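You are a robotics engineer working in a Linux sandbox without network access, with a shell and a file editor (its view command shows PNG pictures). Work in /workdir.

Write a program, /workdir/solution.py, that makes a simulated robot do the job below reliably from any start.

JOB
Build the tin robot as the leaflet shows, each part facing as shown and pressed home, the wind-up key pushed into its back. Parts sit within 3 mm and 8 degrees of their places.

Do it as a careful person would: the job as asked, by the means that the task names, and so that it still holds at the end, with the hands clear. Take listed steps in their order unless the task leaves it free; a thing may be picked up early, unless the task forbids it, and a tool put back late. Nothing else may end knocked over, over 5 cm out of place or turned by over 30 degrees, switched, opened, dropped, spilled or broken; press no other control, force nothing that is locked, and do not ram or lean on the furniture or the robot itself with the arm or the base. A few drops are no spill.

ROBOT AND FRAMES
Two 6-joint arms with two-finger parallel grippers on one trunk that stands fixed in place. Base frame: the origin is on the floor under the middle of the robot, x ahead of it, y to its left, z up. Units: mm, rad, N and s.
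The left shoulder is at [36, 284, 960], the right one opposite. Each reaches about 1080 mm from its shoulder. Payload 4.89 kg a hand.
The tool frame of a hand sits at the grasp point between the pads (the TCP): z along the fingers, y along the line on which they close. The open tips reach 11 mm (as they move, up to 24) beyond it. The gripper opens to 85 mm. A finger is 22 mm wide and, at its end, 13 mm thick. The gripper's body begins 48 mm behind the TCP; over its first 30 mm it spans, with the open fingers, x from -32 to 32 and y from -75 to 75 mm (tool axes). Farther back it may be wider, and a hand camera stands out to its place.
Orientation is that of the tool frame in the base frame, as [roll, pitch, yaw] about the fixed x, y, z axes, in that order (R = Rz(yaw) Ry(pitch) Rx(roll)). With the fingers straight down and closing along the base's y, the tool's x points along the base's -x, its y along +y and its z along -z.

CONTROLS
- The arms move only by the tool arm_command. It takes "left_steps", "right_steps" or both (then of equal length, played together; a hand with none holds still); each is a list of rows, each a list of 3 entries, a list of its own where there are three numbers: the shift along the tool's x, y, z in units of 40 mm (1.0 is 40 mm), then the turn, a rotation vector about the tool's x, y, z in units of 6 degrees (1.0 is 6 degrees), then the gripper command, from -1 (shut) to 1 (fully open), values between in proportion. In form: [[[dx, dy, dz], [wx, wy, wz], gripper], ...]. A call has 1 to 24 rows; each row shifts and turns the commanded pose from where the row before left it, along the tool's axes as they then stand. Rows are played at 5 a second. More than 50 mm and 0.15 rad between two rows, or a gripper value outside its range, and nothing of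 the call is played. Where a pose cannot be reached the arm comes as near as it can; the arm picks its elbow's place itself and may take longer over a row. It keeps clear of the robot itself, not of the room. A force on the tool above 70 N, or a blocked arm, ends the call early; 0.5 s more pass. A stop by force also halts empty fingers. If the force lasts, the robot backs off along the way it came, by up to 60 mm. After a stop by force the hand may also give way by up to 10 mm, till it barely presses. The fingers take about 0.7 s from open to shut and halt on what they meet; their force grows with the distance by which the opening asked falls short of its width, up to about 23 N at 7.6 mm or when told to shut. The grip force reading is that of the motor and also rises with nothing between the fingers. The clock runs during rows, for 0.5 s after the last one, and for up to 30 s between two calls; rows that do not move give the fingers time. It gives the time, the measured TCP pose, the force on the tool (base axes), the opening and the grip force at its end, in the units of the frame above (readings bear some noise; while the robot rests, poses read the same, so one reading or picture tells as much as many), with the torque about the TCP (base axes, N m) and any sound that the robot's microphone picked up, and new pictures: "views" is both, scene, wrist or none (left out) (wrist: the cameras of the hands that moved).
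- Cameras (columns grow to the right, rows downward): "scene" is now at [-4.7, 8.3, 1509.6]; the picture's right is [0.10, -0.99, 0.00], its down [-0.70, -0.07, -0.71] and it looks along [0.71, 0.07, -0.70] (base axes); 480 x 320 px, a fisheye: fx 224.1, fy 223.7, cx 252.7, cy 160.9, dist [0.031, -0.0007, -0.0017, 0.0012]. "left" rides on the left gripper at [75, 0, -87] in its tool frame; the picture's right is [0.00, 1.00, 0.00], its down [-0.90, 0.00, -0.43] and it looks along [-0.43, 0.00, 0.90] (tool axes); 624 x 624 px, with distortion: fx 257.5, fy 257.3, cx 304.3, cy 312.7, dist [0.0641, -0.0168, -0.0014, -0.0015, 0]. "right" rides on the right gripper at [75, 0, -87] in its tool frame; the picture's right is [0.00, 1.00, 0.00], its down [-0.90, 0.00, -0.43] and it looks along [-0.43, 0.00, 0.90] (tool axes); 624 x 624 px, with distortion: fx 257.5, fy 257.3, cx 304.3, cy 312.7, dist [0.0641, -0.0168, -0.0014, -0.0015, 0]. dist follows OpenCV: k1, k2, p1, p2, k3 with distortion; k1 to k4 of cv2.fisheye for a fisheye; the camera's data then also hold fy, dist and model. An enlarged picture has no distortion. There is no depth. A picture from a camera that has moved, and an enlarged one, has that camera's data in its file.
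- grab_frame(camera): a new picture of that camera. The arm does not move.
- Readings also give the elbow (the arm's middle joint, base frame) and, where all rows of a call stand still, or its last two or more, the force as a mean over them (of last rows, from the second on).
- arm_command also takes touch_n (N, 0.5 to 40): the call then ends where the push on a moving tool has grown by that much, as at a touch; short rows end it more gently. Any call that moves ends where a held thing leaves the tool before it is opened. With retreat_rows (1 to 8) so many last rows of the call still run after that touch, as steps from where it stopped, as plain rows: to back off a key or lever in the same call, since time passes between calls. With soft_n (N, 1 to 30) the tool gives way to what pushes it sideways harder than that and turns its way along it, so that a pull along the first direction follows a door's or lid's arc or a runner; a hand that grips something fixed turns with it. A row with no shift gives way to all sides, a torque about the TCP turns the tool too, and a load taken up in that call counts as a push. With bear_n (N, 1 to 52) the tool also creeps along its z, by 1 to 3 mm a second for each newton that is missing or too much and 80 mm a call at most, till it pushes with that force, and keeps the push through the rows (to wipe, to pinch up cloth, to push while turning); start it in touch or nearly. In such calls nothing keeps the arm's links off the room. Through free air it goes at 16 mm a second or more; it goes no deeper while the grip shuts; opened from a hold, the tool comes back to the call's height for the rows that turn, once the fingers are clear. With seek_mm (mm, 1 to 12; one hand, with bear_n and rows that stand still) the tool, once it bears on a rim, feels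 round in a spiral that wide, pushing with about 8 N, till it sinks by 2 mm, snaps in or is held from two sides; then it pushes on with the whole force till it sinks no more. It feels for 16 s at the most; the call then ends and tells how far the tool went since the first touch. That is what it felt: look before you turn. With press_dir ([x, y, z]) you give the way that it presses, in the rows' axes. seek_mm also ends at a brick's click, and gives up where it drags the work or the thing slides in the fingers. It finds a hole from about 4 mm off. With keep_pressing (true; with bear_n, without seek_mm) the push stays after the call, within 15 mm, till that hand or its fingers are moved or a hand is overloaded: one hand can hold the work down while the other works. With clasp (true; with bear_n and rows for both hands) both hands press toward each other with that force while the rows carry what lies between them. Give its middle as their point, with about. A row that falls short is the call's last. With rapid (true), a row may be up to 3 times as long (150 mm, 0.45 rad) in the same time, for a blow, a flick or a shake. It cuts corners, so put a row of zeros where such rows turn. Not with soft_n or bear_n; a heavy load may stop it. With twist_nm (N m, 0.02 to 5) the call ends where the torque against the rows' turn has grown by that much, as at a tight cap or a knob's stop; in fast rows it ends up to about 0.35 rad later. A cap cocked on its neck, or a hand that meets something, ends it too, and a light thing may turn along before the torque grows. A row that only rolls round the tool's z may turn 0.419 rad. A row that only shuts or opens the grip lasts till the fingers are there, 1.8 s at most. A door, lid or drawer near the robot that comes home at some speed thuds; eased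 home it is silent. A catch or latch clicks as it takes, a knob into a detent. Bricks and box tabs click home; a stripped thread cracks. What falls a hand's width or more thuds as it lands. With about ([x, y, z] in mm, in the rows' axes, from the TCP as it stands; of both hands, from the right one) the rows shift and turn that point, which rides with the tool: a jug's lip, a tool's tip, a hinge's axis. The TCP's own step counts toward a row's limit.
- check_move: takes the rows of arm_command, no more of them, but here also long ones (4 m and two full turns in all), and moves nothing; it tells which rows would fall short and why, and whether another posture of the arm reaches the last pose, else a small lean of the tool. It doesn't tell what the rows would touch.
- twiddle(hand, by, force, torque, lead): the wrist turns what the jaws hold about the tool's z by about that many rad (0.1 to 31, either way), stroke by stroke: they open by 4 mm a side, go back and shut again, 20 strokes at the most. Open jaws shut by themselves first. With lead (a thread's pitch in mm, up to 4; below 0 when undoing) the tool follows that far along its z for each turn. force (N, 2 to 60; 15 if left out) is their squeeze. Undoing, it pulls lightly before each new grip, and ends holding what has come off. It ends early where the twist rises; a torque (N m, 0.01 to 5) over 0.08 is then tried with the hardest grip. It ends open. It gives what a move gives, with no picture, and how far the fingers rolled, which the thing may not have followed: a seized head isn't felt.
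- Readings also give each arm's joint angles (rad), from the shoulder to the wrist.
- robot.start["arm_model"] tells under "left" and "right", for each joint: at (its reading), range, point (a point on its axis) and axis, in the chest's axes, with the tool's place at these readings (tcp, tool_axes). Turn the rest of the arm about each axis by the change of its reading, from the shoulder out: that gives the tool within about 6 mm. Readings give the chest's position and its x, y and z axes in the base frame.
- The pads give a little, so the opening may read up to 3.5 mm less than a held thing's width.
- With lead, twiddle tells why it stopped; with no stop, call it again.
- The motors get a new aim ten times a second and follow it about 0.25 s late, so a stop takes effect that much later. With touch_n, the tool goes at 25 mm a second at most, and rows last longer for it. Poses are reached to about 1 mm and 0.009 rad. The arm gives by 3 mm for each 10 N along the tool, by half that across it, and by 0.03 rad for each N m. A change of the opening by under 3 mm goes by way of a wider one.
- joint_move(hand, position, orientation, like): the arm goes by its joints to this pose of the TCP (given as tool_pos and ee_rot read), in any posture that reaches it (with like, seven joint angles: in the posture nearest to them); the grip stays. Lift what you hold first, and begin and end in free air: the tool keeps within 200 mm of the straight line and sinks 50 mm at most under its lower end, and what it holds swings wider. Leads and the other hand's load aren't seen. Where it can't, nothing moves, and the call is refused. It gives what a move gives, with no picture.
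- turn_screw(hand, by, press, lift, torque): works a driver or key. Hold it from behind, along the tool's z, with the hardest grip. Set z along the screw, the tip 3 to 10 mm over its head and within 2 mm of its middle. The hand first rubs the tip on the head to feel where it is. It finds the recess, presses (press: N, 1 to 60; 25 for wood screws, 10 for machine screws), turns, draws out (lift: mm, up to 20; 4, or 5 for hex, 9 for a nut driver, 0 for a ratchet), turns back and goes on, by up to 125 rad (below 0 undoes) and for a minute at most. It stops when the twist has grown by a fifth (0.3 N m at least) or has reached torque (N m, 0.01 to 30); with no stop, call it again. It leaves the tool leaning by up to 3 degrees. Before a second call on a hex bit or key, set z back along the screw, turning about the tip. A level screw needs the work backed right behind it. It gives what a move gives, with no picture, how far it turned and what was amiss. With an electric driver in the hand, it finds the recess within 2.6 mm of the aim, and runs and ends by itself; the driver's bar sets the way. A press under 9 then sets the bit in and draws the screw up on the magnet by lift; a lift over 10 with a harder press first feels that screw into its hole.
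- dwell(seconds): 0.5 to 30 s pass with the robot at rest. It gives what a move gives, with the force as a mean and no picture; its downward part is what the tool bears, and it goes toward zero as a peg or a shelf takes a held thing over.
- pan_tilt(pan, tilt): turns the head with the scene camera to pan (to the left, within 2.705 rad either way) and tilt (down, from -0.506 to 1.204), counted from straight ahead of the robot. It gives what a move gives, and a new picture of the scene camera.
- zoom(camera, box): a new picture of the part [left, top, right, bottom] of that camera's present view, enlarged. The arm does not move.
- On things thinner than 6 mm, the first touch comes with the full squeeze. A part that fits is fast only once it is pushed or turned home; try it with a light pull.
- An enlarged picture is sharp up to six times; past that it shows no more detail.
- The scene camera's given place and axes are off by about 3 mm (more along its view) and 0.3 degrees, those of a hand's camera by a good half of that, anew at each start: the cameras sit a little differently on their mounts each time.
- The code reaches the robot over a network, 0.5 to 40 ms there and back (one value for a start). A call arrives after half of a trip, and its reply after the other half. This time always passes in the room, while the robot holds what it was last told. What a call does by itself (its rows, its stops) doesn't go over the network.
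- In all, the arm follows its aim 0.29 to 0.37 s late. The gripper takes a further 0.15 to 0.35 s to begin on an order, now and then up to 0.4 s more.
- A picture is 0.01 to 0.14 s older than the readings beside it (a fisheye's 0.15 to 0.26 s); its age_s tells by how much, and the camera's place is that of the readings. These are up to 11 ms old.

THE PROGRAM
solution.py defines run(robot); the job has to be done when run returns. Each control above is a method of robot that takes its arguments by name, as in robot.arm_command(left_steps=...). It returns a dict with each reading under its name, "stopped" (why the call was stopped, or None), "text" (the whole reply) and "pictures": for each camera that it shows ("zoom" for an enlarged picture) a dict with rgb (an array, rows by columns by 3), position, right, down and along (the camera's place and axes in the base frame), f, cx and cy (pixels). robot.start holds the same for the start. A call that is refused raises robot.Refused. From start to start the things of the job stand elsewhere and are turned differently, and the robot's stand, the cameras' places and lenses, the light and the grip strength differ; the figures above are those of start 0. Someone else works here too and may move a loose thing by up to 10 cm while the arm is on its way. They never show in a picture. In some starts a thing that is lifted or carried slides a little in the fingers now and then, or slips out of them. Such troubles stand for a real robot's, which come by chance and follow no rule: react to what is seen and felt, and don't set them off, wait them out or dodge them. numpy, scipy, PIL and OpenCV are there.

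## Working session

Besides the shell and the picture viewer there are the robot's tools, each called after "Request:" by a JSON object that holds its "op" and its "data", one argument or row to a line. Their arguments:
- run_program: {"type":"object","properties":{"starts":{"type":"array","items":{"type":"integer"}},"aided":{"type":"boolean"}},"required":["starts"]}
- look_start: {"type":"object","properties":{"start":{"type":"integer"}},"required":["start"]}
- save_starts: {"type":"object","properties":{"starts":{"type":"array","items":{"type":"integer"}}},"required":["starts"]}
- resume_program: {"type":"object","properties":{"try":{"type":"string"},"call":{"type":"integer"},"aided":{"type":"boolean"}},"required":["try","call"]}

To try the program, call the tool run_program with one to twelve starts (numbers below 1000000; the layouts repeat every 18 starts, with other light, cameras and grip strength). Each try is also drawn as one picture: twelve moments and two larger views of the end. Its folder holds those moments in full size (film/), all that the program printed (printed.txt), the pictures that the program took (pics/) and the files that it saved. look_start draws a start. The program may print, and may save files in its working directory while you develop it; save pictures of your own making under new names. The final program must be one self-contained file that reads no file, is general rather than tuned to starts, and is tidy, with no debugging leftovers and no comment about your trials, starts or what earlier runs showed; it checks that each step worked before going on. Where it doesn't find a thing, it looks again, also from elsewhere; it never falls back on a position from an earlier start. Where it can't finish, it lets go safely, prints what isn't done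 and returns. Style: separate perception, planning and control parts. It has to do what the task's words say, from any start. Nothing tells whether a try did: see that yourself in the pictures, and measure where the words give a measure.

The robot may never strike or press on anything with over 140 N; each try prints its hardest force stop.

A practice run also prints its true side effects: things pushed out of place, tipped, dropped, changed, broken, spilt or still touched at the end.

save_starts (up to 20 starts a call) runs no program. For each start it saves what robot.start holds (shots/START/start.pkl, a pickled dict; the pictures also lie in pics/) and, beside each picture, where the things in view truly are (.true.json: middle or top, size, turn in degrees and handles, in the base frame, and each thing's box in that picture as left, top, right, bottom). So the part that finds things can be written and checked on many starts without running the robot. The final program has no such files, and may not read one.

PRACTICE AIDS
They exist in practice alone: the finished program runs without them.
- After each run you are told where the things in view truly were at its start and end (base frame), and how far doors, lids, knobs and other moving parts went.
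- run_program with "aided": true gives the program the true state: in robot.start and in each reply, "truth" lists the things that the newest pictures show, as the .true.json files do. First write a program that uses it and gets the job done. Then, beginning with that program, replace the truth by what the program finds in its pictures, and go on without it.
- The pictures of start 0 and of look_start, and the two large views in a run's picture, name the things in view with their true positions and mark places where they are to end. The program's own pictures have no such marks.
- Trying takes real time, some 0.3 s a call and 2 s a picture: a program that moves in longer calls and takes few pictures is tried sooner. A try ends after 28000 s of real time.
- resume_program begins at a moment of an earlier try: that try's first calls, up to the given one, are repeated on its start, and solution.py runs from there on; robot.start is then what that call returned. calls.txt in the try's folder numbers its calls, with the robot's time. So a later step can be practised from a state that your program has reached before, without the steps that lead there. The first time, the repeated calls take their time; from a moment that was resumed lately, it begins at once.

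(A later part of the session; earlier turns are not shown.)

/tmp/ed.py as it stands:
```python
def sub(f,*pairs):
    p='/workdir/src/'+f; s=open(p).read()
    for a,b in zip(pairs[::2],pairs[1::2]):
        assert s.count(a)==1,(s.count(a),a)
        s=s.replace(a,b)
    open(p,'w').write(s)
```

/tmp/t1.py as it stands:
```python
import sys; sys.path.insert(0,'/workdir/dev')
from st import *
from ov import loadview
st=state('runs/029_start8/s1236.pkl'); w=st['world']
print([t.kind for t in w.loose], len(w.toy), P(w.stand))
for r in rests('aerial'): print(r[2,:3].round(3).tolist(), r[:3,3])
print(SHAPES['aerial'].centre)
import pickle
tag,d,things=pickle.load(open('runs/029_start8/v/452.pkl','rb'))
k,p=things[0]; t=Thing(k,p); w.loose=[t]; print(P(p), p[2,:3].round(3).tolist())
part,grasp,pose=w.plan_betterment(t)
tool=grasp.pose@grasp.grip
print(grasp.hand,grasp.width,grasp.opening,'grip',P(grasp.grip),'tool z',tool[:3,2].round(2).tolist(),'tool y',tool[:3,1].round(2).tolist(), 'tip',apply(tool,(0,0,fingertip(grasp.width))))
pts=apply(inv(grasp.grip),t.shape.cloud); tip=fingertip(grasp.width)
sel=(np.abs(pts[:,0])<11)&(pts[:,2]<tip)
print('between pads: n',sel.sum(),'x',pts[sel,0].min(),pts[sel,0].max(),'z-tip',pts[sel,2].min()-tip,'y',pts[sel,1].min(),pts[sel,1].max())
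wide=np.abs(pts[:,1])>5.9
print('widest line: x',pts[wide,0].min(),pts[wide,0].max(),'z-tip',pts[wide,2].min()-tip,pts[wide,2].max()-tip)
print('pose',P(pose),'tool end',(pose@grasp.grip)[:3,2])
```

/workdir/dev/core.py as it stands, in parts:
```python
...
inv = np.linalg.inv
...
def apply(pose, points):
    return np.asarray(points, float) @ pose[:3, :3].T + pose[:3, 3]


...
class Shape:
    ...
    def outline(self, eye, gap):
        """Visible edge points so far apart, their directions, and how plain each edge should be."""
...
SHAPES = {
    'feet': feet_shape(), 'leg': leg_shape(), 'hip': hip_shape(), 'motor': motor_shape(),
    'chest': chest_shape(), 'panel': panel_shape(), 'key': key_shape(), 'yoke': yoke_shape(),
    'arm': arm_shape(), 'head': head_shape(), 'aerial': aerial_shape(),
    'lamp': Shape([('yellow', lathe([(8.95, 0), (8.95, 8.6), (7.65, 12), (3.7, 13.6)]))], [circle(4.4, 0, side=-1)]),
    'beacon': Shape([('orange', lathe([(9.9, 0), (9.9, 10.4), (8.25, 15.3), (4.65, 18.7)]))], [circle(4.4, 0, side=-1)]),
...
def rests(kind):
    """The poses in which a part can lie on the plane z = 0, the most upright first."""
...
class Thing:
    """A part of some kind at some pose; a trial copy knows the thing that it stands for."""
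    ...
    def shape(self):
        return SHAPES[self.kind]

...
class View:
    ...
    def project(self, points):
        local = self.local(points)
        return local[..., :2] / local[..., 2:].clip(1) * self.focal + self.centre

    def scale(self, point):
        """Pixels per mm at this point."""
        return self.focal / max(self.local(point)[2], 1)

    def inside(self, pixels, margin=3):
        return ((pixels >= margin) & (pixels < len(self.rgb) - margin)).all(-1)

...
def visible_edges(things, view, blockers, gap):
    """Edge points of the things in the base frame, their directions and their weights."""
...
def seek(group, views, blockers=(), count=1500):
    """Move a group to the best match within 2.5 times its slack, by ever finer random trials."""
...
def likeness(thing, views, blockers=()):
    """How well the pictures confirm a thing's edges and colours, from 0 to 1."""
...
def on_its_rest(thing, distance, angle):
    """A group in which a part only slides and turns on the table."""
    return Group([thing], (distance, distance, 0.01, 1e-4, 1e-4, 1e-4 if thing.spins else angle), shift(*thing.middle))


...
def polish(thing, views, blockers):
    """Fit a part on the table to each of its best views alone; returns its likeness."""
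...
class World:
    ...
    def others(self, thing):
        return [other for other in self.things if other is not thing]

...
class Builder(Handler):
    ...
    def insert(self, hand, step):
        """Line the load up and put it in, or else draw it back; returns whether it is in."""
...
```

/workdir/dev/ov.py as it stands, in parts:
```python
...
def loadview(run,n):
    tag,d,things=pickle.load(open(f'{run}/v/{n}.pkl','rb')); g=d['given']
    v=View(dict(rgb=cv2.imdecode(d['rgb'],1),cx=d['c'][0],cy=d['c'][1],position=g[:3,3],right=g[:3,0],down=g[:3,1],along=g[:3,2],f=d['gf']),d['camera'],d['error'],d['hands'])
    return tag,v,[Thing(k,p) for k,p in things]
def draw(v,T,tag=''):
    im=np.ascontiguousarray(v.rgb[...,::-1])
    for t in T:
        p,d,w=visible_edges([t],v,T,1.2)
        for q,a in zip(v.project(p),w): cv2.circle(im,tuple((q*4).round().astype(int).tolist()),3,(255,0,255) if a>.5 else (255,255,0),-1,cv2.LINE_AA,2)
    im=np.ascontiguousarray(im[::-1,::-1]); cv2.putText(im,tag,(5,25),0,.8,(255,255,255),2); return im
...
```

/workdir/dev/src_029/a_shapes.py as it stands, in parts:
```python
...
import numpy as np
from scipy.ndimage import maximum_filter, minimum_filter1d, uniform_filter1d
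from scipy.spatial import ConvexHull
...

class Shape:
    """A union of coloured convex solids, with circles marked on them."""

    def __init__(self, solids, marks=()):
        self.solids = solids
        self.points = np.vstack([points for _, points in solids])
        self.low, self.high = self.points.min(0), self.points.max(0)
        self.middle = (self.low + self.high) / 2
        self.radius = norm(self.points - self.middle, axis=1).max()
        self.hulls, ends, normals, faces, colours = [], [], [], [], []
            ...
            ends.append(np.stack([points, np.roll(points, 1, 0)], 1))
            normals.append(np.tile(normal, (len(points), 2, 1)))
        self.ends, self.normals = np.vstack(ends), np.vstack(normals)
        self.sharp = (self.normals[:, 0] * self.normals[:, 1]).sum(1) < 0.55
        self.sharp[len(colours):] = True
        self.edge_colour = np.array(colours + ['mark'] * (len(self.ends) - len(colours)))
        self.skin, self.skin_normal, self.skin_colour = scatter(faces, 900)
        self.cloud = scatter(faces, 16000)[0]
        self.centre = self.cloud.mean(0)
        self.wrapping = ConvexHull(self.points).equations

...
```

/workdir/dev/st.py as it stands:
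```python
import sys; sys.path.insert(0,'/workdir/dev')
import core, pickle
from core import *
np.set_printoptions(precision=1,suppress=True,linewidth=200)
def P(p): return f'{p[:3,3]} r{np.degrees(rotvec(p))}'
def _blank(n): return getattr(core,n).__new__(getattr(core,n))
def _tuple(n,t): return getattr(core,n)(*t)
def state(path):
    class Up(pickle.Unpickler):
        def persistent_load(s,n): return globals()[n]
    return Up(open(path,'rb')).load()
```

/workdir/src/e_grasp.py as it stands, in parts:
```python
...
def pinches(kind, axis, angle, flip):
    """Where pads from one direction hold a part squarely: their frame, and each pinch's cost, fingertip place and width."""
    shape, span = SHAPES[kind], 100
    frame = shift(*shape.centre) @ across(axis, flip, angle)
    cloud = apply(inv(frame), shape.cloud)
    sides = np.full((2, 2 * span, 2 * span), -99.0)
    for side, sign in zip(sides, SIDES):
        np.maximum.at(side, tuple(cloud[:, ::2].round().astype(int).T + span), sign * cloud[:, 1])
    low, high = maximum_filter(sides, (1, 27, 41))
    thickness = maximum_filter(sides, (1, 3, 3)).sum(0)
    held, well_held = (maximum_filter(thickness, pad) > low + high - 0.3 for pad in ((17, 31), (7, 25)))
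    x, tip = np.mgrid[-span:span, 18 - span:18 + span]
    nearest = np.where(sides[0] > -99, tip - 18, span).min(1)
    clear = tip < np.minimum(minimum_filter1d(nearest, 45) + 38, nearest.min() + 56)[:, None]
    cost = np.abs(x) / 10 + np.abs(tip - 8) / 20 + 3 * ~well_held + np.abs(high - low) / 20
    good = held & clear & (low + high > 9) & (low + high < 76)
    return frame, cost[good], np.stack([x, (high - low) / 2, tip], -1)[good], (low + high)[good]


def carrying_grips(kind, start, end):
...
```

```bash
cd /workdir; cat > /tmp/t2.py <<'EOF'
import sys; sys.path.insert(0,'/workdir/dev')
from st import *
np.set_printoptions(precision=2)
for k,s in SHAPES.items():
    a=[r[2,:3].round(2).tolist() for r in rests(k)]; c0=s.centre.copy()
    v=np.array([ConvexHull(p).volume for _,p in s.solids]); 
    def cen(p):
        h=ConvexHull(p); o=p.mean(0); T=p[h.simplices]-o; vol=np.abs(np.linalg.det(T)); return o+vol@T.sum(1)/4/vol.sum()
    s.centre=v@np.array([cen(p) for _,p in s.solids])/v.sum()
    c2=v@np.array([(p.min(0)+p.max(0))/2 for _,p in s.solids])/v.sum()
    rests.cache_clear(); b=[r[2,:3].round(2).tolist() for r in rests(k)]
    print(k,c0,s.centre,c2); 
    if sorted(a)!=sorted(b): print('   old',a); print('   new',b)
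    else: print('   same',a)
EOF
python3 /tmp/t2.py; grep -h "ident \[" runs/02[89]*/trace.txt | grep "up\[" | sed 's/.*\] \([a-z]*\) [0-9.,-]* up/\1 /' | sort | awk '{print}' | cut -c1-60
```

```text
feet [ 0.04  0.17 14.82] [ 0.    0.25 10.76] [ 0.    0.25 10.77]
   old [[0.0, 0.0, 1.0], [-0.98, -0.0, -0.21], [0.98, -0.0, -0.21], [0.0, -0.93, -0.38], [-0.74, -0.54, -0.4], [0.74, -0.54, -0.4], [-0.71, 0.52, -0.48], [0.71, 0.52, -0.48], [-0.0, 0.86, -0.51]]
   new [[0.0, 0.0, 1.0], [-0.98, -0.0, -0.21], [0.98, -0.0, -0.21], [0.0, -0.93, -0.38], [-0.71, 0.52, -0.48], [0.71, 0.52, -0.48], [-0.0, 0.86, -0.51]]
leg [ 0.03 -0.03 26.94] [-0.   -0.   26.99] [ 0.    0.   26.99]
   same [[0.0, 0.0, 1.0], [-0.0, 1.0, 0.0]]
hip [-0.18 -0.98 11.75] [ 0.   -0.38  9.94] [ 0.   -0.38  9.94]
   old [[0.0, 0.0, 1.0], [0.0, -0.0, -1.0]]
   new [[0.0, 0.0, 1.0], [0.0, -1.0, 0.0], [0.0, 1.0, 0.0], [1.0, -0.0, 0.0], [-1.0, -0.0, 0.0], [0.0, -0.0, -1.0]]
motor [-0.05  0.04 23.49] [-0.   -0.   22.18] [ 0.    0.   22.19]
   same [[0.0, 0.0, 1.0], [0.0, -1.0, 0.0], [-0.0, 1.0, 0.0], [1.0, -0.0, 0.0], [-1.0, -0.0, 0.0], [0.0, -0.16, -0.99], [-0.0, 0.16, -0.99]]
chest [-0.17 -2.13 30.1 ] [ 0.   -1.41 30.42] [ 0.   -1.41 30.42]
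   same [[0.0, 0.0, 1.0], [0.0, -1.0, 0.0], [-0.0, 1.0, 0.0], [1.0, -0.0, 0.0], [-1.0, -0.0, 0.0], [0.0, 0.0, -1.0]]
panel [-0.03 -5.41 21.36] [ 0.   -6.12 21.09] [ 0.   -6.12 21.09]
   same [[0.0, 0.0, 1.0], [0.0, -1.0, 0.0], [-0.0, 1.0, -0.02], [0.0, 0.0, -1.0]]
key [-0.04 11.97  6.99] [-0.   11.63  7.  ] [-0.   11.61  7.  ]
   same [[0.0, 0.0, 1.0], [0.96, 0.28, 0.0], [-0.96, 0.28, 0.0], [0.0, -1.0, 0.0]]
yoke [-0.08 -0.53 18.68] [ 0.   -0.13 21.05] [ 0.   -0.13 21.05]
   same [[0.0, 0.0, 1.0], [0.0, 0.9, 0.45], [0.0, -0.9, 0.43], [0.0, -0.72, -0.69], [0.0, 0.71, -0.7], [0.52, -0.0, -0.85], [-0.52, -0.0, -0.85], [0.0, 0.0, -1.0]]
arm [  0.   -18.72  10.06] [  0.   -10.5   10.74] [  0.   -10.5   10.74]
   old [[0.0, 0.0, 1.0], [-0.93, -0.01, 0.37], [0.93, -0.01, 0.37], [-1.0, -0.04, 0.0], [1.0, -0.04, 0.0], [0.0, -1.0, 0.0], [-0.92, 0.05, -0.38], [0.92, 0.05, -0.38], [-0.62, 0.17, -0.77], [0.62, 0.17, -0.77], [0.0, 0.24, -0.97]]
   new [[0.0, 0.0, 1.0], [0.93, -0.01, 0.37], [-0.93, -0.01, 0.37], [1.0, -0.04, 0.0], [-1.0, -0.04, 0.0], [0.0, -1.0, 0.0], [0.0, 0.24, -0.97]]
head [-0.1  -1.5  19.41] [ 0.   -0.12 18.2 ] [-0.   -0.12 18.2 ]
   old [[0.0, 0.0, 1.0], [-0.0, 1.0, 0.08], [0.0, -1.0, 0.0], [1.0, -0.0, 0.0], [-1.0, -0.0, 0.0], [0.0, 0.44, -0.9], [0.0, -0.44, -0.9]]
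   new [[0.0, 0.0, 1.0], [-0.0, 1.0, 0.08], [0.0, -1.0, 0.0], [1.0, -0.0, 0.0], [-1.0, -0.0, 0.0], [0.0, 0.44, -0.9], [0.0, -0.44, -0.9], [0.0, -0.0, -1.0]]
aerial [-0.    0.01 13.4 ] [-0.   -0.   10.54] [ 0.    0.   11.15]
   old [[0.0, 0.0, 1.0], [-0.0, 0.99, -0.11]]
   new [[0.0, 0.0, 1.0], [-0.0, 1.0, 0.0]]
lamp [0.01 0.   5.85] [0.   0.   6.18] [0.  0.  6.8]
   old [[0.0, 0.0, 1.0], [-0.0, 1.0, 0.0], [-0.0, 0.0, -1.0]]
   new [[0.0, 0.0, 1.0], [-0.0, 1.0, 0.0], [-0.0, 0.94, -0.35], [-0.0, 0.0, -1.0]]
beacon [0.01 0.   7.77] [0.  0.  8.2] [0.   0.   9.35]
   old [[0.0, 0.0, 1.0], [-0.0, 1.0, 0.0], [-0.0, 0.0, -1.0]]
   new [[0.0, 0.0, 1.0], [-0.0, 1.0, 0.0], [-0.0, 0.95, -0.32], [-0.0, 0.69, -0.72], [-0.0, 0.0, -1.0]]
collar [-0.02  0.04  4.5 ] [-0.   0.   4.5] [0.  0.  4.5]
   same [[0.0, 0.0, 1.0], [-0.0, 1.0, 0.0]]
aerial [ 0.  1. -0.] 0.39 4s
aerial [-0.  1.  0.] 0.4 4s
aerial [-0.  1.  0.] 0.43 2s
aerial [-0.  1. -0.] 0.4 6s
aerial [-0.  1. -0.] 0.43 3s
aerial [0. 1. 0.] 0.35 4s
aerial [0. 1. 0.] 0.4 2s
aerial [0. 1. 0.] 0.4 3s
aerial [0. 1. 0.] 0.41 3s
arm [-1. -0. -0.] 0.3 16s
chest [ 0.  1. -0.] 0.39 45s
chest [-0.  1. -0.] 0.38 43s
head [-0.   0.4 -0.9] 0.12 8s
head [-0.   0.4 -0.9] 0.15 8s
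head [-0.   0.4 -0.9] 0.16 7s
head [0.1 1.  0.2] 0.15 3s
head [1. 0. 0.] 0.29 8s
lamp [-0.  1. -0.] 0.35 5s
panel [-0.  1. -0.] 0.45 16s
```

```bash
cd /workdir; cat > /tmp/e2.py <<'EOF'
import sys; sys.path.insert(0,'/workdir/dev')
from ed import sub
sub('a_shapes.py','''        self.centre = self.cloud.mean(0)
''','''        self.centre = centroid([points for _, points in solids])
''')
sub('a_shapes.py','''class Shape:
''','''def centroid(solids):
    """The centre of volume of convex solids."""
    cones = np.vstack([np.insert(points[ConvexHull(points).simplices], 0, points.mean(0), axis=1) for points in solids])
    return np.average(cones.mean(1), axis=0, weights=np.abs(np.linalg.det(cones[:, 1:] - cones[:, :1])))


class Shape:
''')
sub('a_shapes.py','minimum_filter1d, uniform_filter1d','minimum_filter1d, uniform_filter, uniform_filter1d')
sub('e_grasp.py','''    cost = np.abs(x) / 10 + np.abs(tip - 8) / 20 + 3 * ~well_held + np.abs(high - low) / 20
    good = held & clear & (low + high > 9) & (low + high < 76)
''','''    good = held & clear & (low + high > 9) & (low + high < 76)
    doubt = 1 - uniform_filter(held * 1.0, 7)
    cost = np.abs(x) / 10 + np.abs(tip - 8) / 20 + 1.5 * ~well_held + 8 * doubt + np.abs(high - low) / 20
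''')
EOF
python3 /tmp/e2.py; ./build.sh; python3 /tmp/t1.py; cat dev/standup.py
```

```text
[] 17 [728.8  44.1 740. ] r[ -0.    0.  -91.1]
[0.0, 0.0, 1.0] [0. 0. 0.]
[-0.0, 1.0, 0.0] [0. 0. 6.]
[-0.  -0.  10.5]
[721.4 190.2 746.2] r[  11.4 -121.6 -121.7] [-0.0, 1.0, 0.001]
left 11.996292036056309 31.99629203605631 grip [ 0.  17.2 26.3] r[110.4 110.4 -29.6] tool z [0.16, -0.85, -0.5] tool y [-0.98, -0.19, -0.0] tip [720.4 195.5 751.3]
between pads: n 4472 x -10.999192282789387 1.0448105730978259 z-tip -11.372403637825688 y -5.998146018028154 5.998146018028154
widest line: x -8.82228695186459 -1.2353456792077542 z-tip -4.386849220187301 7.370891361329839
pose [740. 240. 740.] r[ 0.  0. 90.] tool end [ 0.5 -0.  -0.9]
import sys; sys.path.insert(0,'/workdir/dev'); KS=sys.argv[1:] ; sys.argv=sys.argv[:1]+['0']
from fake import *
for kind in KS or SHAPES:
    for i,rest in enumerate(rests(kind)):
        if i==0: continue
        out=[]
        for x,y,yaw in ((760,250,0),(760,250,1.6),(850,-200,2.4),(680,-300,4),(900,60,5.3)):
            w=World(room_of(585,on_table(1040,0))); w.site=on_table(715,0,-np.pi/2); w.toy=toy_at(w.site,max(1,PARTS.index(kind)))
            t=Thing(kind,on_table(x,y,yaw)@shift(*-apply(rest,SHAPES[kind].middle)[:2])@rest); w.loose=[t]; seq=''
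            for m in range(5):
                if t.upright and w.ready(t): break
                plan=w.plan_betterment(t)
                if not plan: seq+='X'; break
                t.pose=plan[2]; seq+='%x'%np.argmax([r[2,:3]@t.pose[2,:3] for r in rests(kind)])
            out.append(seq)
        print(kind,i,np.round(rest[2,:3],2).tolist(),out,flush=True)
```

```bash
cd /workdir; grep -h "ident \[" runs/029*/trace.txt | sed 's/^\[[^]]*\] *ident//' | cut -c1-150; grep -n "Room\|front" runs/029_start8/trace.txt | head -3; python3 - <<'EOF'
import sys; sys.path.insert(0,'/workdir/dev')
from st import *
w=state('runs/029_start8/s1236.pkl')['world']; print(P(w.room.leaflet), w.room.front)
EOF
```

```text
 ['aerial'] [31, 32, 33, 34] aerial 705.7,-16.6,47 0.51 6s
 ['aerial', 'feet'] [44, 45, 46, 47] feet 668.5,-95.5,67 0.5 29s
 ['aerial'] [48, 49, 50, 51] aerial 705.9,-15.7,-44 0.49 6s
 ['feet'] [63, 64, 65, 66] feet 663.0,-79.6,19 0.42 29s
 ['lamp'] [78, 79, 80, 81] lamp 673.5,-114.9,-143 0.56 5s
 ['lamp'] [91, 92, 93] lamp 936.5,-137.7,-129 0.61 4s
 ['lamp'] [94, 95, 96, 97] lamp 634.2,-142.9,132 up[-0.  1. -0.] 0.35 5s
 ['leg'] [121, 122, 123, 124] leg 709.9,389.6,51 0.37 28s
 ['leg'] [138, 139, 140, 141] leg 794.9,35.7,130 0.35 26s
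 ['hip'] [155, 156, 157, 158] hip 727.6,182.7,54 0.46 16s
 ['leg'] [29, 30, 31, 32] leg 771.2,-25.0,139 0.31 29s
 ['feet', 'leg'] [42, 43, 44] feet 929.1,41.0,-88 0.44 19s
 ['leg'] [45, 46, 47, 48] leg 770.8,-27.1,140 0.31 29s
 ['feet'] [60, 61, 62, 63] feet 920.3,44.2,-88 0.41 26s
 ['lamp'] [75, 76, 77, 78] lamp 775.9,-237.6,-60 0.46 6s
 ['lamp'] [88, 89, 90, 91] lamp 775.8,-237.7,-60 0.55 6s
 ['lamp'] [92, 93, 94, 95] lamp 726.4,-160.9,-52 0.52 6s
 ['leg'] [119, 120, 121, 122] leg 711.2,199.0,40 0.31 28s
 ['hip'] [136, 137, 138, 139] hip 647.6,215.3,68 0.35 16s
 ['motor'] [154, 155, 156, 157] motor 700.4,-170.0,-120 0.49 14s
 ['aerial', 'chest'] [171, 172, 173, 174] chest 794.0,217.8,13 up[-0.  1. -0.] 0.38 43s
 ['aerial'] [175, 176, 177] aerial 797.5,134.8,8 up[ 0.  1. -0.] 0.39 4s
 ['aerial', 'chest'] [187, 188, 189, 190] aerial 709.4,179.5,55 up[-0.  1. -0.] 0.4 6s
 ['chest'] [191, 192, 193, 194] chest 794.1,217.7,13 up[ 0.  1. -0.] 0.39 45s
 ['beacon', 'panel'] [213, 214] beacon 978.0,-101.8,-139 0.58 4s
 ['panel'] [215, 216, 217, 218] panel 720.1,-362.3,-83 up[-0.  1. -0.] 0.45 16s
 ['yoke'] [242, 243] yoke 1033.4,275.8,100 0.33 12s
 ['arm', 'head'] [260, 261, 262, 263] arm 785.4,-160.6,156 0.36 17s
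 ['head'] [264] head 1050.6,61.9,-17 up[0.1 1.  0.2] 0.15 3s
 ['head'] [265, 266] head 836.7,-51.1,34 0.38 8s
 ['arm', 'head'] [277, 278, 279, 280] arm 751.0,-133.4,14 up[-1. -0. -0.] 0.3 16s
 ['arm', 'head'] [281, 282, 283, 284] arm 922.4,401.9,-83 0.4 18s
 ['head'] [285, 286] head 1030.1,140.4,96 up[-0.   0.4 -0.9] 0.16 7s
 ['head'] [287, 288] head 1033.7,99.1,97 up[-0.   0.4 -0.9] 0.12 8s
 ['head'] [289, 290] None 0.0 8s
 ['head'] [292, 293] head 837.0,-51.0,34 0.37 7s
 ['collar', 'head'] [316, 317, 318] collar 627.2,-62.1,162 0.38 8s
 ['head'] [319, 320] None 0.0 8s
 ['head'] [321, 322] head 1029.3,147.3,95 up[-0.   0.4 -0.9] 0.15 8s
 ['head'] [324, 325] head 836.6,-51.2,34 0.37 8s
 ['head'] [340, 341] head 824.6,-92.0,30 up[1. 0. 0.] 0.29 8s
 ['beacon'] [358, 359, 360, 361] beacon 797.6,-144.7,-52 0.53 5s
 ['aerial'] [375, 376, 377, 378] aerial 867.1,-68.1,-78 0.46 6s
 ['aerial'] [392, 393, 394] aerial 714.1,234.2,-169 up[0. 1. 0.] 0.35 4s
 ['aerial'] [404, 405, 406] aerial 715.2,228.7,-171 up[-0.  1.  0.] 0.4 4s
 ['aerial'] [416, 417, 418] aerial 715.4,224.1,-170 up[0. 1. 0.] 0.4 2s
 ['aerial'] [428, 429] aerial 712.6,219.0,-170 up[-0.  1. -0.] 0.43 3s
 ['aerial'] [439, 440] aerial 715.3,213.0,-169 up[0. 1. 0.] 0.41 3s
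 ['aerial'] [450, 451] aerial 718.5,207.9,-169 up[-0.  1.  0.] 0.43 2s
 ['aerial'] [461, 462] aerial 719.4,202.2,-168 up[0. 1. 0.] 0.4 3s
[1034.8  -21.   740. ] r[0.  0.  4.8] 583.0
```

```bash
cd /workdir; cat dev/ov.py | head -30; grep -n "look_around call\| find \[" runs/029_start8/trace.txt | cut -c1-170 | sed -n 1,70p | grep -v "^$" | tail -48
```

```text
import sys; sys.path.insert(0,'/workdir/dev')
from core import *
import pickle
def loadview(run,n):
    tag,d,things=pickle.load(open(f'{run}/v/{n}.pkl','rb')); g=d['given']
    v=View(dict(rgb=cv2.imdecode(d['rgb'],1),cx=d['c'][0],cy=d['c'][1],position=g[:3,3],right=g[:3,0],down=g[:3,1],along=g[:3,2],f=d['gf']),d['camera'],d['error'],d['hands'])
    return tag,v,[Thing(k,p) for k,p in things]
def draw(v,T,tag=''):
    im=np.ascontiguousarray(v.rgb[...,::-1])
    for t in T:
        p,d,w=visible_edges([t],v,T,1.2)
        for q,a in zip(v.project(p),w): cv2.circle(im,tuple((q*4).round().astype(int).tolist()),3,(255,0,255) if a>.5 else (255,255,0),-1,cv2.LINE_AA,2)
    im=np.ascontiguousarray(im[::-1,::-1]); cv2.putText(im,tag,(5,25),0,.8,(255,255,255),2); return im
if __name__=='__main__':
    run,idx=sys.argv[1],eval(sys.argv[2]); cols=int(sys.argv[3]) if len(sys.argv)>3 else 3; size=int(sys.argv[4]) if len(sys.argv)>4 else 500
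    ims=[]
    for n in idx:
        tag,v,T=loadview(run,abs(n)); ims.append(cv2.resize(draw(v,T if n>=0 else [],f'{n} {tag}'),(size,size),interpolation=cv2.INTER_AREA))
    ims+=[ims[0]*0]*(-len(ims)%cols)
    cv2.imwrite('/tmp/ov.png',np.vstack([np.hstack(ims[i:i+cols]) for i in range(0,len(ims),cols)]))
194:[560 c215]   find ['lamp', 'lamp'] [80, 81, 82, 83, 84, 85, 86, 87] [('lamp 775.4,-237.6,163', np.float64(0.76)), ('lamp 726.5,-160.7,172', np.float64(0.76))]
292:[755 c301] == state look_around call 301 cpu 224
294:[771 c316]   find ['leg'] [111, 112, 113, 114, 115, 116, 117, 118] [('leg 710.9,199.7,-153', np.float64(0.68))]
338:[874 c348] == state look_around call 348 cpu 262
340:[890 c363]   find ['hip'] [128, 129, 130, 131, 132, 133, 134, 135] [('hip 646.6,215.5,68', np.float64(0.9))]
385:[983 c397] == state look_around call 397 cpu 288
387:[1000 c412]   find ['motor'] [146, 147, 148, 149, 150, 151, 152, 153] [('motor 700.5,-169.9,61', np.float64(0.81))]
430:[1086 c443] == state look_around call 443 cpu 315
432:[1102 c458]   find ['chest', 'aerial'] [163, 164, 165, 166, 167, 168, 169, 170] [('chest 794.3,218.0,12 up[ 0.  1. -0.]', np.float64(0.72)), ('aerial 799.5,134.7,12 u
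490:[1200 c482] == state look_around call 482 cpu 375
492:[1216 c497]   find ['chest', 'aerial'] [179, 180, 181, 182, 183, 184, 185, 186] [('aerial 709.2,179.5,57 up[-0.   1.  -0.1]', np.float64(0.84)), ('chest 794.1,218.0,1
572:[1408 c565] == state look_around call 565 cpu 443
574:[1425 c580]   find ['panel', 'beacon'] [205, 206, 207, 208, 209, 210, 211, 212] [('beacon 977.8,-102.2,-174', np.float64(0.87)), ('panel 720.2,-362.6,96 up[-0.  1. -0
660:[1604 c653] == state look_around call 653 cpu 482
662:[1621 c668]   find ['yoke'] [234, 235, 236, 237, 238, 239, 240, 241] [('yoke 1033.2,275.6,101', np.float64(0.79))]
712:[1731 c706] == state look_around call 706 cpu 514
714:[1747 c721]   find ['arm', 'head'] [252, 253, 254, 255, 256, 257, 258, 259] [('arm 786.0,-161.0,156', np.float64(0.81)), ('head 1019.7,48.3,-91 up[ 0.  -0.4 -0.9]', n
765:[1812 c731]   find ['head'] [252, 253, 254, 255, 256, 257, 258, 259] [('head 833.7,-48.9,-147 up[0.  1.  0.1]', np.float64(0.5))]
799:[1882 c745] == state look_around call 745 cpu 603
801:[1898 c760]   find ['arm', 'arm', 'head'] [269, 270, 271, 272, 273, 274, 275, 276] [('arm 751.9,-134.2,18 up[-1. -0.  0.]', np.float64(0.8)), ('arm 922.1,401.8,-84', 
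877:[1995 c780]   find ['head'] [269, 270, 271, 272, 273, 274, 275, 276] [('head 1017.6,115.1,-86 up[ 0.  -0.4 -0.9]', np.float64(0.55))]
903:[2030 c785]   find ['head'] [269, 270, 271, 272, 273, 274, 275, 276] [('head 1025.6,71.3,90', np.float64(0.53))]
929:[2070 c791]   find ['head'] [291] [('head 837.4,-48.7,-146', np.float64(0.76))]
994:[2217 c858] == state look_around call 858 cpu 737
996:[2233 c873]   find ['collar', 'head'] [308, 309, 310, 311, 312, 313, 314, 315] [('collar 627.0,-62.3,-148', np.float64(0.85)), ('head 1019.1,90.0,-90 up[ 0.  -0.4 -0.
1047:[2276 c883]   find ['head'] [308, 309, 310, 311, 312, 313, 314, 315] [('head 1029.9,144.3,94 up[ 0.   0.4 -0.9]', np.float64(0.6))]
1073:[2303 c886]   find ['head'] [308, 309, 310, 311, 312, 313, 314, 315] []
1074:[2335 c888]   find ['head'] [323] [('head 815.7,-50.7,40 up[ 1.  0. -0.]', np.float64(0.53))]
1118:[2406 c918] == state look_around call 918 cpu 844
1120:[2423 c933]   find ['head'] [332, 333, 334, 335, 336, 337, 338, 339] [('head 823.5,-92.1,77 up[ 1. -0.  0.]', np.float64(0.59))]
1175:[2536 c977] == state look_around call 977 cpu 872
1177:[2553 c992]   find ['beacon'] [350, 351, 352, 353, 354, 355, 356, 357] [('beacon 797.4,-145.2,-175', np.float64(0.81))]
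1224:[2629 c1025] == state look_around call 1025 cpu 886
1226:[2645 c1040]   find ['aerial'] [367, 368, 369, 370, 371, 372, 373, 374] [('aerial 867.4,-67.7,-137', np.float64(0.58))]
1267:[2720 c1071] == state look_around call 1071 cpu 900
1269:[2741 c1087]   find ['aerial'] [384, 385, 386, 387, 388, 389, 390, 391] [('aerial 714.2,234.9,-172 up[ 0.   1.  -0.1]', np.float64(0.75))]
1299:[2780 c1100] == state look_around call 1100 cpu 911
1301:[2797 c1115]   find ['aerial'] [396, 397, 398, 399, 400, 401, 402, 403] [('aerial 715.4,229.0,-175 up[-0.   1.  -0.1]', np.float64(0.75))]
1331:[2836 c1128] == state look_around call 1128 cpu 921
1333:[2853 c1143]   find ['aerial'] [408, 409, 410, 411, 412, 413, 414, 415] [('aerial 715.6,224.9,-173 up[ 0.   1.  -0.1]', np.float64(0.73))]
1351:[2887 c1156] == state look_around call 1156 cpu 930
1353:[2904 c1171]   find ['aerial'] [420, 421, 422, 423, 424, 425, 426, 427] [('aerial 712.6,219.0,-170 up[ 0.   1.  -0.1]', np.float64(0.68))]
1383:[2938 c1183] == state look_around call 1183 cpu 939
1385:[2956 c1198]   find ['aerial'] [431, 432, 433, 434, 435, 436, 437, 438] [('aerial 715.7,213.9,-172 up[ 0.   1.  -0.1]', np.float64(0.73))]
1414:[2988 c1209] == state look_around call 1209 cpu 947
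1416:[3005 c1224]   find ['aerial'] [442, 443, 444, 445, 446, 447, 448, 449] [('aerial 718.6,206.9,-170 up[ 0.   1.  -0.1]', np.float64(0.71))]
1445:[3038 c1236] == state look_around call 1236 cpu 956
1447:[3055 c1251]   find ['aerial'] [453, 454, 455, 456, 457, 458, 459, 460] [('aerial 718.6,202.5,-167 up[ 0.   1.  -0.1]', np.float64(0.76))]
```

```bash
cd /workdir; cat > /tmp/t3.py <<'EOF'
import sys; sys.path.insert(0,'/workdir/dev')
from st import *
from ov import loadview, draw
run='runs/029_start8'
w=state(run+'/s706.pkl')['world']; views=[loadview(run,n)[1] for n in range(252,260)]
ims=[]
for t in w.loose:
    row=[]
    for n,v in enumerate(views):
        if v.inside(v.project(t.middle)):
            c=Thing(t.kind,t.pose); seek(on_its_rest(c,2.5,.06),[v],w.others(t),240)
            vis=visible_edges([c],v,w.others(t),1.5)[2].sum()/c.shape.outline(apply(inv(c.pose),v.eye),1.5)[2].sum()
            row.append(f'{252+n}:{likeness(c,[v],w.others(t)):.2f} s{v.scale(t.middle):.1f} vis{vis:.2f}')
            if t.kind=='head': ims.append(cv2.resize(draw(v,[c]+w.toy,str(252+n)),(700,700)))
    print(t.kind,t.middle,row,round(polish(t,views,w.others(t)),2))
cv2.imwrite('/tmp/ov.png',np.hstack(ims))
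EOF
python3 /tmp/t3.py
```

```text
collar [628.3 -58.6 744.5] ['259:0.85 s1.6 vis0.79'] 0.85
arm [922.5 401.7 752. ] ['252:0.71 s1.0 vis0.99', '254:0.81 s1.5 vis1.00', '258:0.73 s1.0 vis0.99'] 0.76
aerial [906.4 -52.  758.6] ['257:0.78 s1.6 vis0.85', '258:0.64 s1.0 vis0.72', '259:0.72 s1.0 vis0.89'] 0.73
head [837.2 -51.6 761.4] ['257:0.79 s1.9 vis0.90', '258:0.01 s1.1 vis0.03', '259:0.76 s1.1 vis1.00'] 0.39
aerial [707.9 239.3 746. ] ['252:0.74 s1.3 vis1.00', '258:0.83 s1.3 vis0.96'] 0.78
beacon [ 977.7 -102.4  749.4] ['253:0.83 s0.9 vis0.76', '257:0.91 s1.4 vis0.74', '258:0.74 s0.9 vis0.76', '259:0.78 s0.9 vis0.77'] 0.85
```

View /tmp/ov.png

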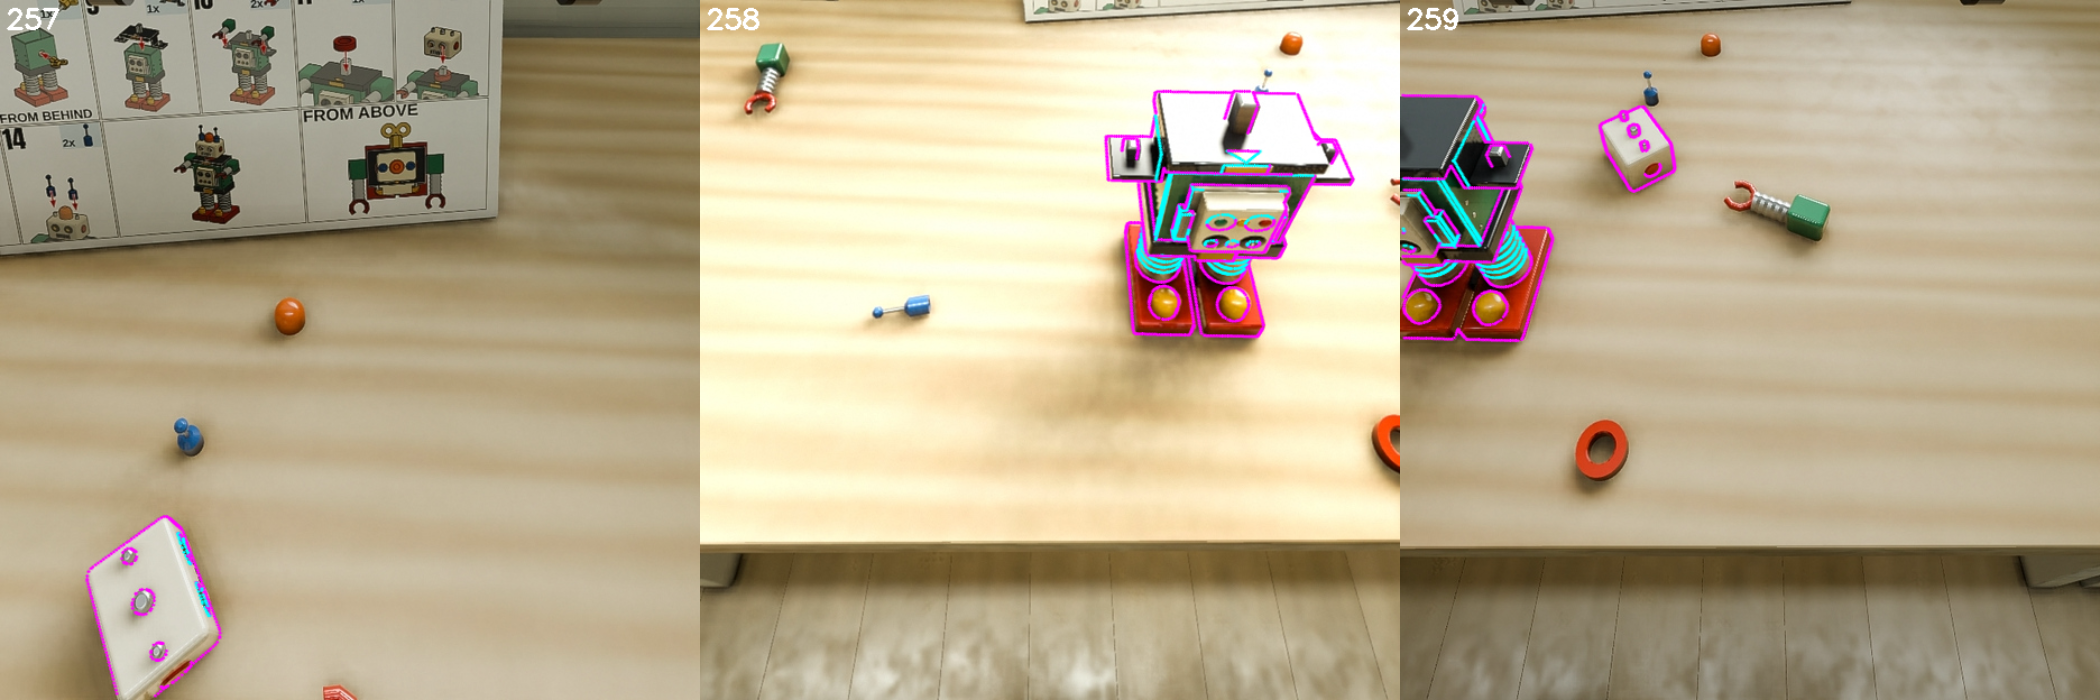

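```bash
cd /workdir; cat src/b_fit.py
```

```text
# --------------------------------------------------------------- perception

CAMERA_IN_TOOL = shift(75, 0, -87.5) @ turn(y=-0.4457) @ turn(z=np.pi / 2)


def mounted(error):
    """The pose by which a camera is off, from its shift, turn and focal error."""
    return shift(*error[:3]) @ turn(*error[3:6])


def orientation(normals):
    """Which of 8 orientations each edge has."""
    return np.round(np.arctan2(normals[:, 1], normals[:, 0]) * 8 / np.pi).astype(int) % 8


class View:
    """An enlarged (pinhole) picture with the camera that took it."""

    def __init__(self, picture, camera, error, hands=()):
        self.rgb, self.camera, self.hands = picture['rgb'], camera, hands
        self.centre = np.array([picture['cx'], picture['cy']], float)
        self.given = shift(*picture['position'])
        axes = np.array([picture['right'], picture['down'], picture['along']]).T
        self.given[:3, :3] = Rotation.from_matrix(axes).as_matrix()
        self.given_focal = picture['f']
        self.smooth = cv2.GaussianBlur(self.rgb.astype(np.float32) / 255, (0, 0), 0.8)
        self.correct(error)

    def correct(self, error):
        self.error = error
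        self.pose = self.given @ mounted(error)
        self.eye = self.pose[:3, 3]
        self.focal = self.given_focal * (1 + error[6])

    def local(self, points):
        return (points - self.eye) @ self.pose[:3, :3]

    def project(self, points):
        local = self.local(points)
        return local[..., :2] / local[..., 2:].clip(1) * self.focal + self.centre

    def scale(self, point):
        """Pixels per mm at this point."""
        return self.focal / max(self.local(point)[2], 1)

    def inside(self, pixels, margin=3):
        return ((pixels >= margin) & (pixels < len(self.rgb) - margin)).all(-1)

    def onto(self, pixels, height=TABLE_Z):
        """Where the rays of these pixels meet a level plane."""
        flat = (np.asarray(pixels, float) - self.centre) / self.focal
        rays = np.concatenate([flat, np.ones_like(flat[..., :1])], -1) @ self.pose[:3, :3].T
        return self.eye + rays * (height - self.eye[2]) / np.minimum(rays[..., 2:], -1e-3)

    def unhidden(self, points, blockers):
        """Which points are in the picture and hidden neither by the fingers nor by a blocker."""
        seen = self.inside(self.project(points))
        covers = [(b.shape, b.pose, -0.08) for b in blockers]
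        covers += [(finger_shape(round(width), name == self.camera), tool, 0.8) for name, tool, width in self.hands]
        for shape, pose, grow in covers:
            back = inv(pose)
            if seen.any():
                seen[seen] = ~shape.hides(apply(back, points[seen]), apply(back, self.eye), grow)
        return seen

    def edge_distance(self):
        """For each of 8 orientations, how far (px) each pixel lies from an edge of about that orientation."""
        slopes = np.stack([cv2.Sobel(self.smooth, cv2.CV_32F, *axis) for axis in ((1, 0), (0, 1))])
        size = np.hypot(*slopes)
        across, down = np.take_along_axis(slopes, size.argmax(2)[None, ..., None], 3)[..., 0]
        faint = 1000 * max(3.2 * np.median(size.max(2)), 0.07)
        edges = cv2.Canny((1000 * across).astype(np.int16), (1000 * down).astype(np.int16), faint, 1.6 * faint, L2gradient=True)
        angle = np.arctan2(down, across)
        alike = [(edges > 0) & (np.abs(wrap(angle - k * np.pi / 8, np.pi)) < 0.4) for k in range(8)]
        return np.stack([cv2.distanceTransform((~mask).astype(np.uint8), cv2.DIST_L2, 3) for mask in alike])

    def normals(self, points, direction):
        """The pixels of edge points, and the edges' normals in the picture."""
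        pixels = self.project(points)
        tangent = self.project(points + 0.1 * direction) - pixels
        return pixels, np.c_[-tangent[:, 1], tangent[:, 0]] / (norm(tangent, axis=1)[:, None] + 1e-9)

    def edge_match(self, pixels, normals, tolerance):
        """From 0 to 1: how near these pixels lie to edges with these normals."""
        u, v = np.moveaxis((pixels + 0.5).clip(0, len(self.rgb) - 1).astype(int), -1, 0)
        return 1 / (1 + (self.edge_distance[orientation(normals), v, u] / max(tolerance, 1.0)) ** 4)

    def edge_profiles(self, pixels, normals, half):
        """Edge strength along each normal, from -half to half pixels."""
        steps = np.arange(-half - 1, half + 2)[:, None]
        sideways = np.c_[-normals[:, 1], normals[:, 0]]
        colour = 0
        for offset in (-2, 0, 2):
            line = ((pixels + offset * sideways)[:, None] + normals[:, None] * steps).astype(np.float32)
            colour = colour + cv2.remap(self.smooth, line, None, cv2.INTER_LINEAR, borderMode=cv2.BORDER_REPLICATE)
        return norm(colour[:, 2:] - colour[:, :-2], axis=2) / 3


@functools.lru_cache(maxsize=None)
def finger_shape(width, own):
    """A hand as it hides things from its own camera or from another one."""
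    blocks = hand_blocks(width)
    if own:
        blocks[:4] = [((-20, 20), (-24, 24), (-100, -48))]
    return Shape([('black', block(*b)) for b in blocks])


def visible_edges(things, view, blockers, gap):
    """Edge points of the things in the base frame, their directions and their weights."""
    found = [(np.zeros((0, 3)), np.zeros((0, 3)), np.zeros(0))]
    for thing in things:
        if not view.inside(view.project(thing.middle), -thing.shape.radius * view.scale(thing.middle)) or \
                view.local(thing.middle)[2] < thing.shape.radius:
            continue
        points, direction, weight = thing.shape.outline(apply(inv(thing.pose), view.eye), gap)
        points = apply(thing.pose, points)
        seen = view.unhidden(points, [t for t in {*things, *blockers} if t is not thing])
        weight = weight * np.where(points[:, 2] < TABLE_Z + 1, 0.3, 1.0)
        found.append((points[seen], direction[seen] @ thing.pose[:3, :3].T, weight[seen]))
    return [np.concatenate(column) for column in zip(*found)]


def edge_offsets(view, points, direction, reach):
    """Pixels, normals, offsets (px) to the picture's edges within reach (px), and their strengths."""
    pixels, normals = view.normals(points, direction)
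    half = int(3 * reach) + 2
    profile = view.edge_profiles(pixels, normals, half) ** 2
    peaks = (profile / (profile.max(1, keepdims=True) + 0.03 ** 2)) ** 2
    steps = np.arange(-half, half + 1)
    near = peaks * np.exp(-steps ** 2 / 2 / reach ** 2)
    offset = near @ steps / (near.sum(1) + 1e-9)
    peak = peaks * np.exp(-(steps - offset[:, None]) ** 2 / 2 / max(reach / 2, 1.2) ** 2)
    offset = peak @ steps / (peak.sum(1) + 1e-9)
    return pixels, normals, offset, near.sum(1) / (near.sum(1) + 0.3)


def edge_equations(view, points, direction, weight, reach_mm):
    """Edge offsets (mm), their weights, and their slopes by a point's shift and by the camera's error."""
    scale = view.scale(points.mean(0))
    reach = max(reach_mm * scale, 1.0)
    pixels, normals, offset, strength = edge_offsets(view, points, direction, reach)
    local = view.local(points)
    slope = np.c_[normals, -(normals * local[:, :2]).sum(1) / local[:, 2]] * view.focal / local[:, 2:] / scale
    by_camera = np.c_[-slope, -np.cross(local, slope), (normals * (pixels - view.centre)).sum(1) / scale]
    weight = weight * strength / (1 + (offset / reach) ** 2)
    return offset / scale, weight, slope @ view.pose[:3, :3].T, by_camera


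class Group:
    """Things that a fit moves as one, by about slack (shifts, then turns) along the axes of frame.

    After the fit, share is the part of their visible edges that the pictures confirm.
    """

    def __init__(self, things, slack, frame=None):
        self.things, self.slack = things, slack
        self.frame = shift(*things[0].pose[:3, 3]) if frame is None else frame
        self.share = self.length = 0.0


def seek(group, views, blockers=(), count=1500):
    """Move a group to the best match within 2.5 times its slack, by ever finer random trials."""
    blockers, frame, slack = {*blockers, *group.things}, group.frame, np.array(group.slack)
    gap = 1.5 if len(group.things) == 1 else 3.0
    edges = [(view, *visible_edges(group.things, view, blockers, gap)) for view in views]
    edges = [(view, points, view.normals(points, way)[1], weight) for view, points, way, weight in edges if len(points) > 5]
    if not edges:
        return
    lever = np.sqrt(np.mean([norm(e[1] - frame[:3, 3], axis=1).mean() ** 2 for e in edges])) + 5
    random = np.random.default_rng(0)
    trials = np.vstack([np.zeros(6), random.normal(size=(2 * count, 6)).clip(-2.5, 2.5) * slack])
    for tolerance in (1.6, 0.9, 0.5, 0.35):
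        turns = frame[:3, :3] @ Rotation.from_rotvec(trials[:, 3:]).as_matrix() @ frame[:3, :3].T
        origins = apply(frame, trials[:, :3])[:, None]
        score = sum(view.edge_match(view.project((points - frame[:3, 3]) @ turns.transpose(0, 2, 1) + origins),
                                    normals, tolerance * view.scale(points.mean(0))) @ weight
                    for view, points, normals, weight in edges) / sum(e[3].sum() for e in edges)
        best = trials[np.argsort(0.004 * np.square(trials / slack).sum(1) - score)[:count // 30]]
        spread = np.minimum(slack / 2, np.repeat((0.6 * tolerance, 0.6 * tolerance / lever), 3))
        trials = np.vstack([best, np.repeat(best, 29, 0) + random.normal(size=(29 * len(best), 6)) * spread])
    for thing in group.things:
        thing.pose = frame @ mounted(best[0]) @ inv(frame) @ thing.pose


def fit(groups, views, blockers=(), camera_slack=(1e-6,) * 7, reach=1.5, gap=1.0):
    """Move the groups, and correct the views' cameras, till the shapes lie on the pictures' edges."""
    cameras = sorted({view.camera for view in views})
    blockers = {*blockers, *(thing for group in groups for thing in group.things)}
    stiffness = 1 / np.square(np.concatenate([g.slack for g in groups] + [camera_slack] * len(cameras)))
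    own = np.arange(6 * len(groups)).reshape(-1, 6)
    lens = dict(zip(cameras, own.size + np.arange(7 * len(cameras)).reshape(-1, 7)))
    total = np.zeros(len(stiffness))
    for stage in (r for r in (4.0, 2.5, 1.5, 0.9, 0.5, 0.25) if r <= reach):
        edges = [(k, view, *visible_edges(g.things, view, blockers, gap)) for k, g in enumerate(groups) for view in views]
        moved = [np.eye(4)] * len(groups)
        for _ in range(3):
            matrix, pull, tally = np.diag(stiffness), -stiffness * total, np.zeros((len(groups), 2))
            for k, view, points, direction, weight in edges:
                if len(points) > 5:
                    points, frame = apply(moved[k], points), groups[k].frame
                    offset, used, slope, by_camera = edge_equations(view, points, direction, weight, stage)
                    rows = np.c_[slope @ frame[:3, :3], np.cross(points - frame[:3, 3], slope) @ frame[:3, :3], by_camera]
                    index, weighted = np.r_[own[k], lens[view.camera]], rows.T * used * gap / (0.5 + stage) ** 2
                    matrix[np.ix_(index, index)] += weighted @ rows
                    pull[index] += weighted @ offset
                    tally[k] += used.sum() * gap, weight.sum() * gap
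            step = np.linalg.solve(matrix, pull)
            total += step
            moved = [g.frame @ mounted(step[k]) @ inv(g.frame) @ m for g, k, m in zip(groups, own, moved)]
            for view in views:
                view.correct(view.error + step[lens[view.camera]])
        for group, move, (matched, length) in zip(groups, moved, tally):
            group.share, group.length = matched / max(length, 8.0), length
            for thing in group.things:
                thing.pose = move @ thing.pose
```

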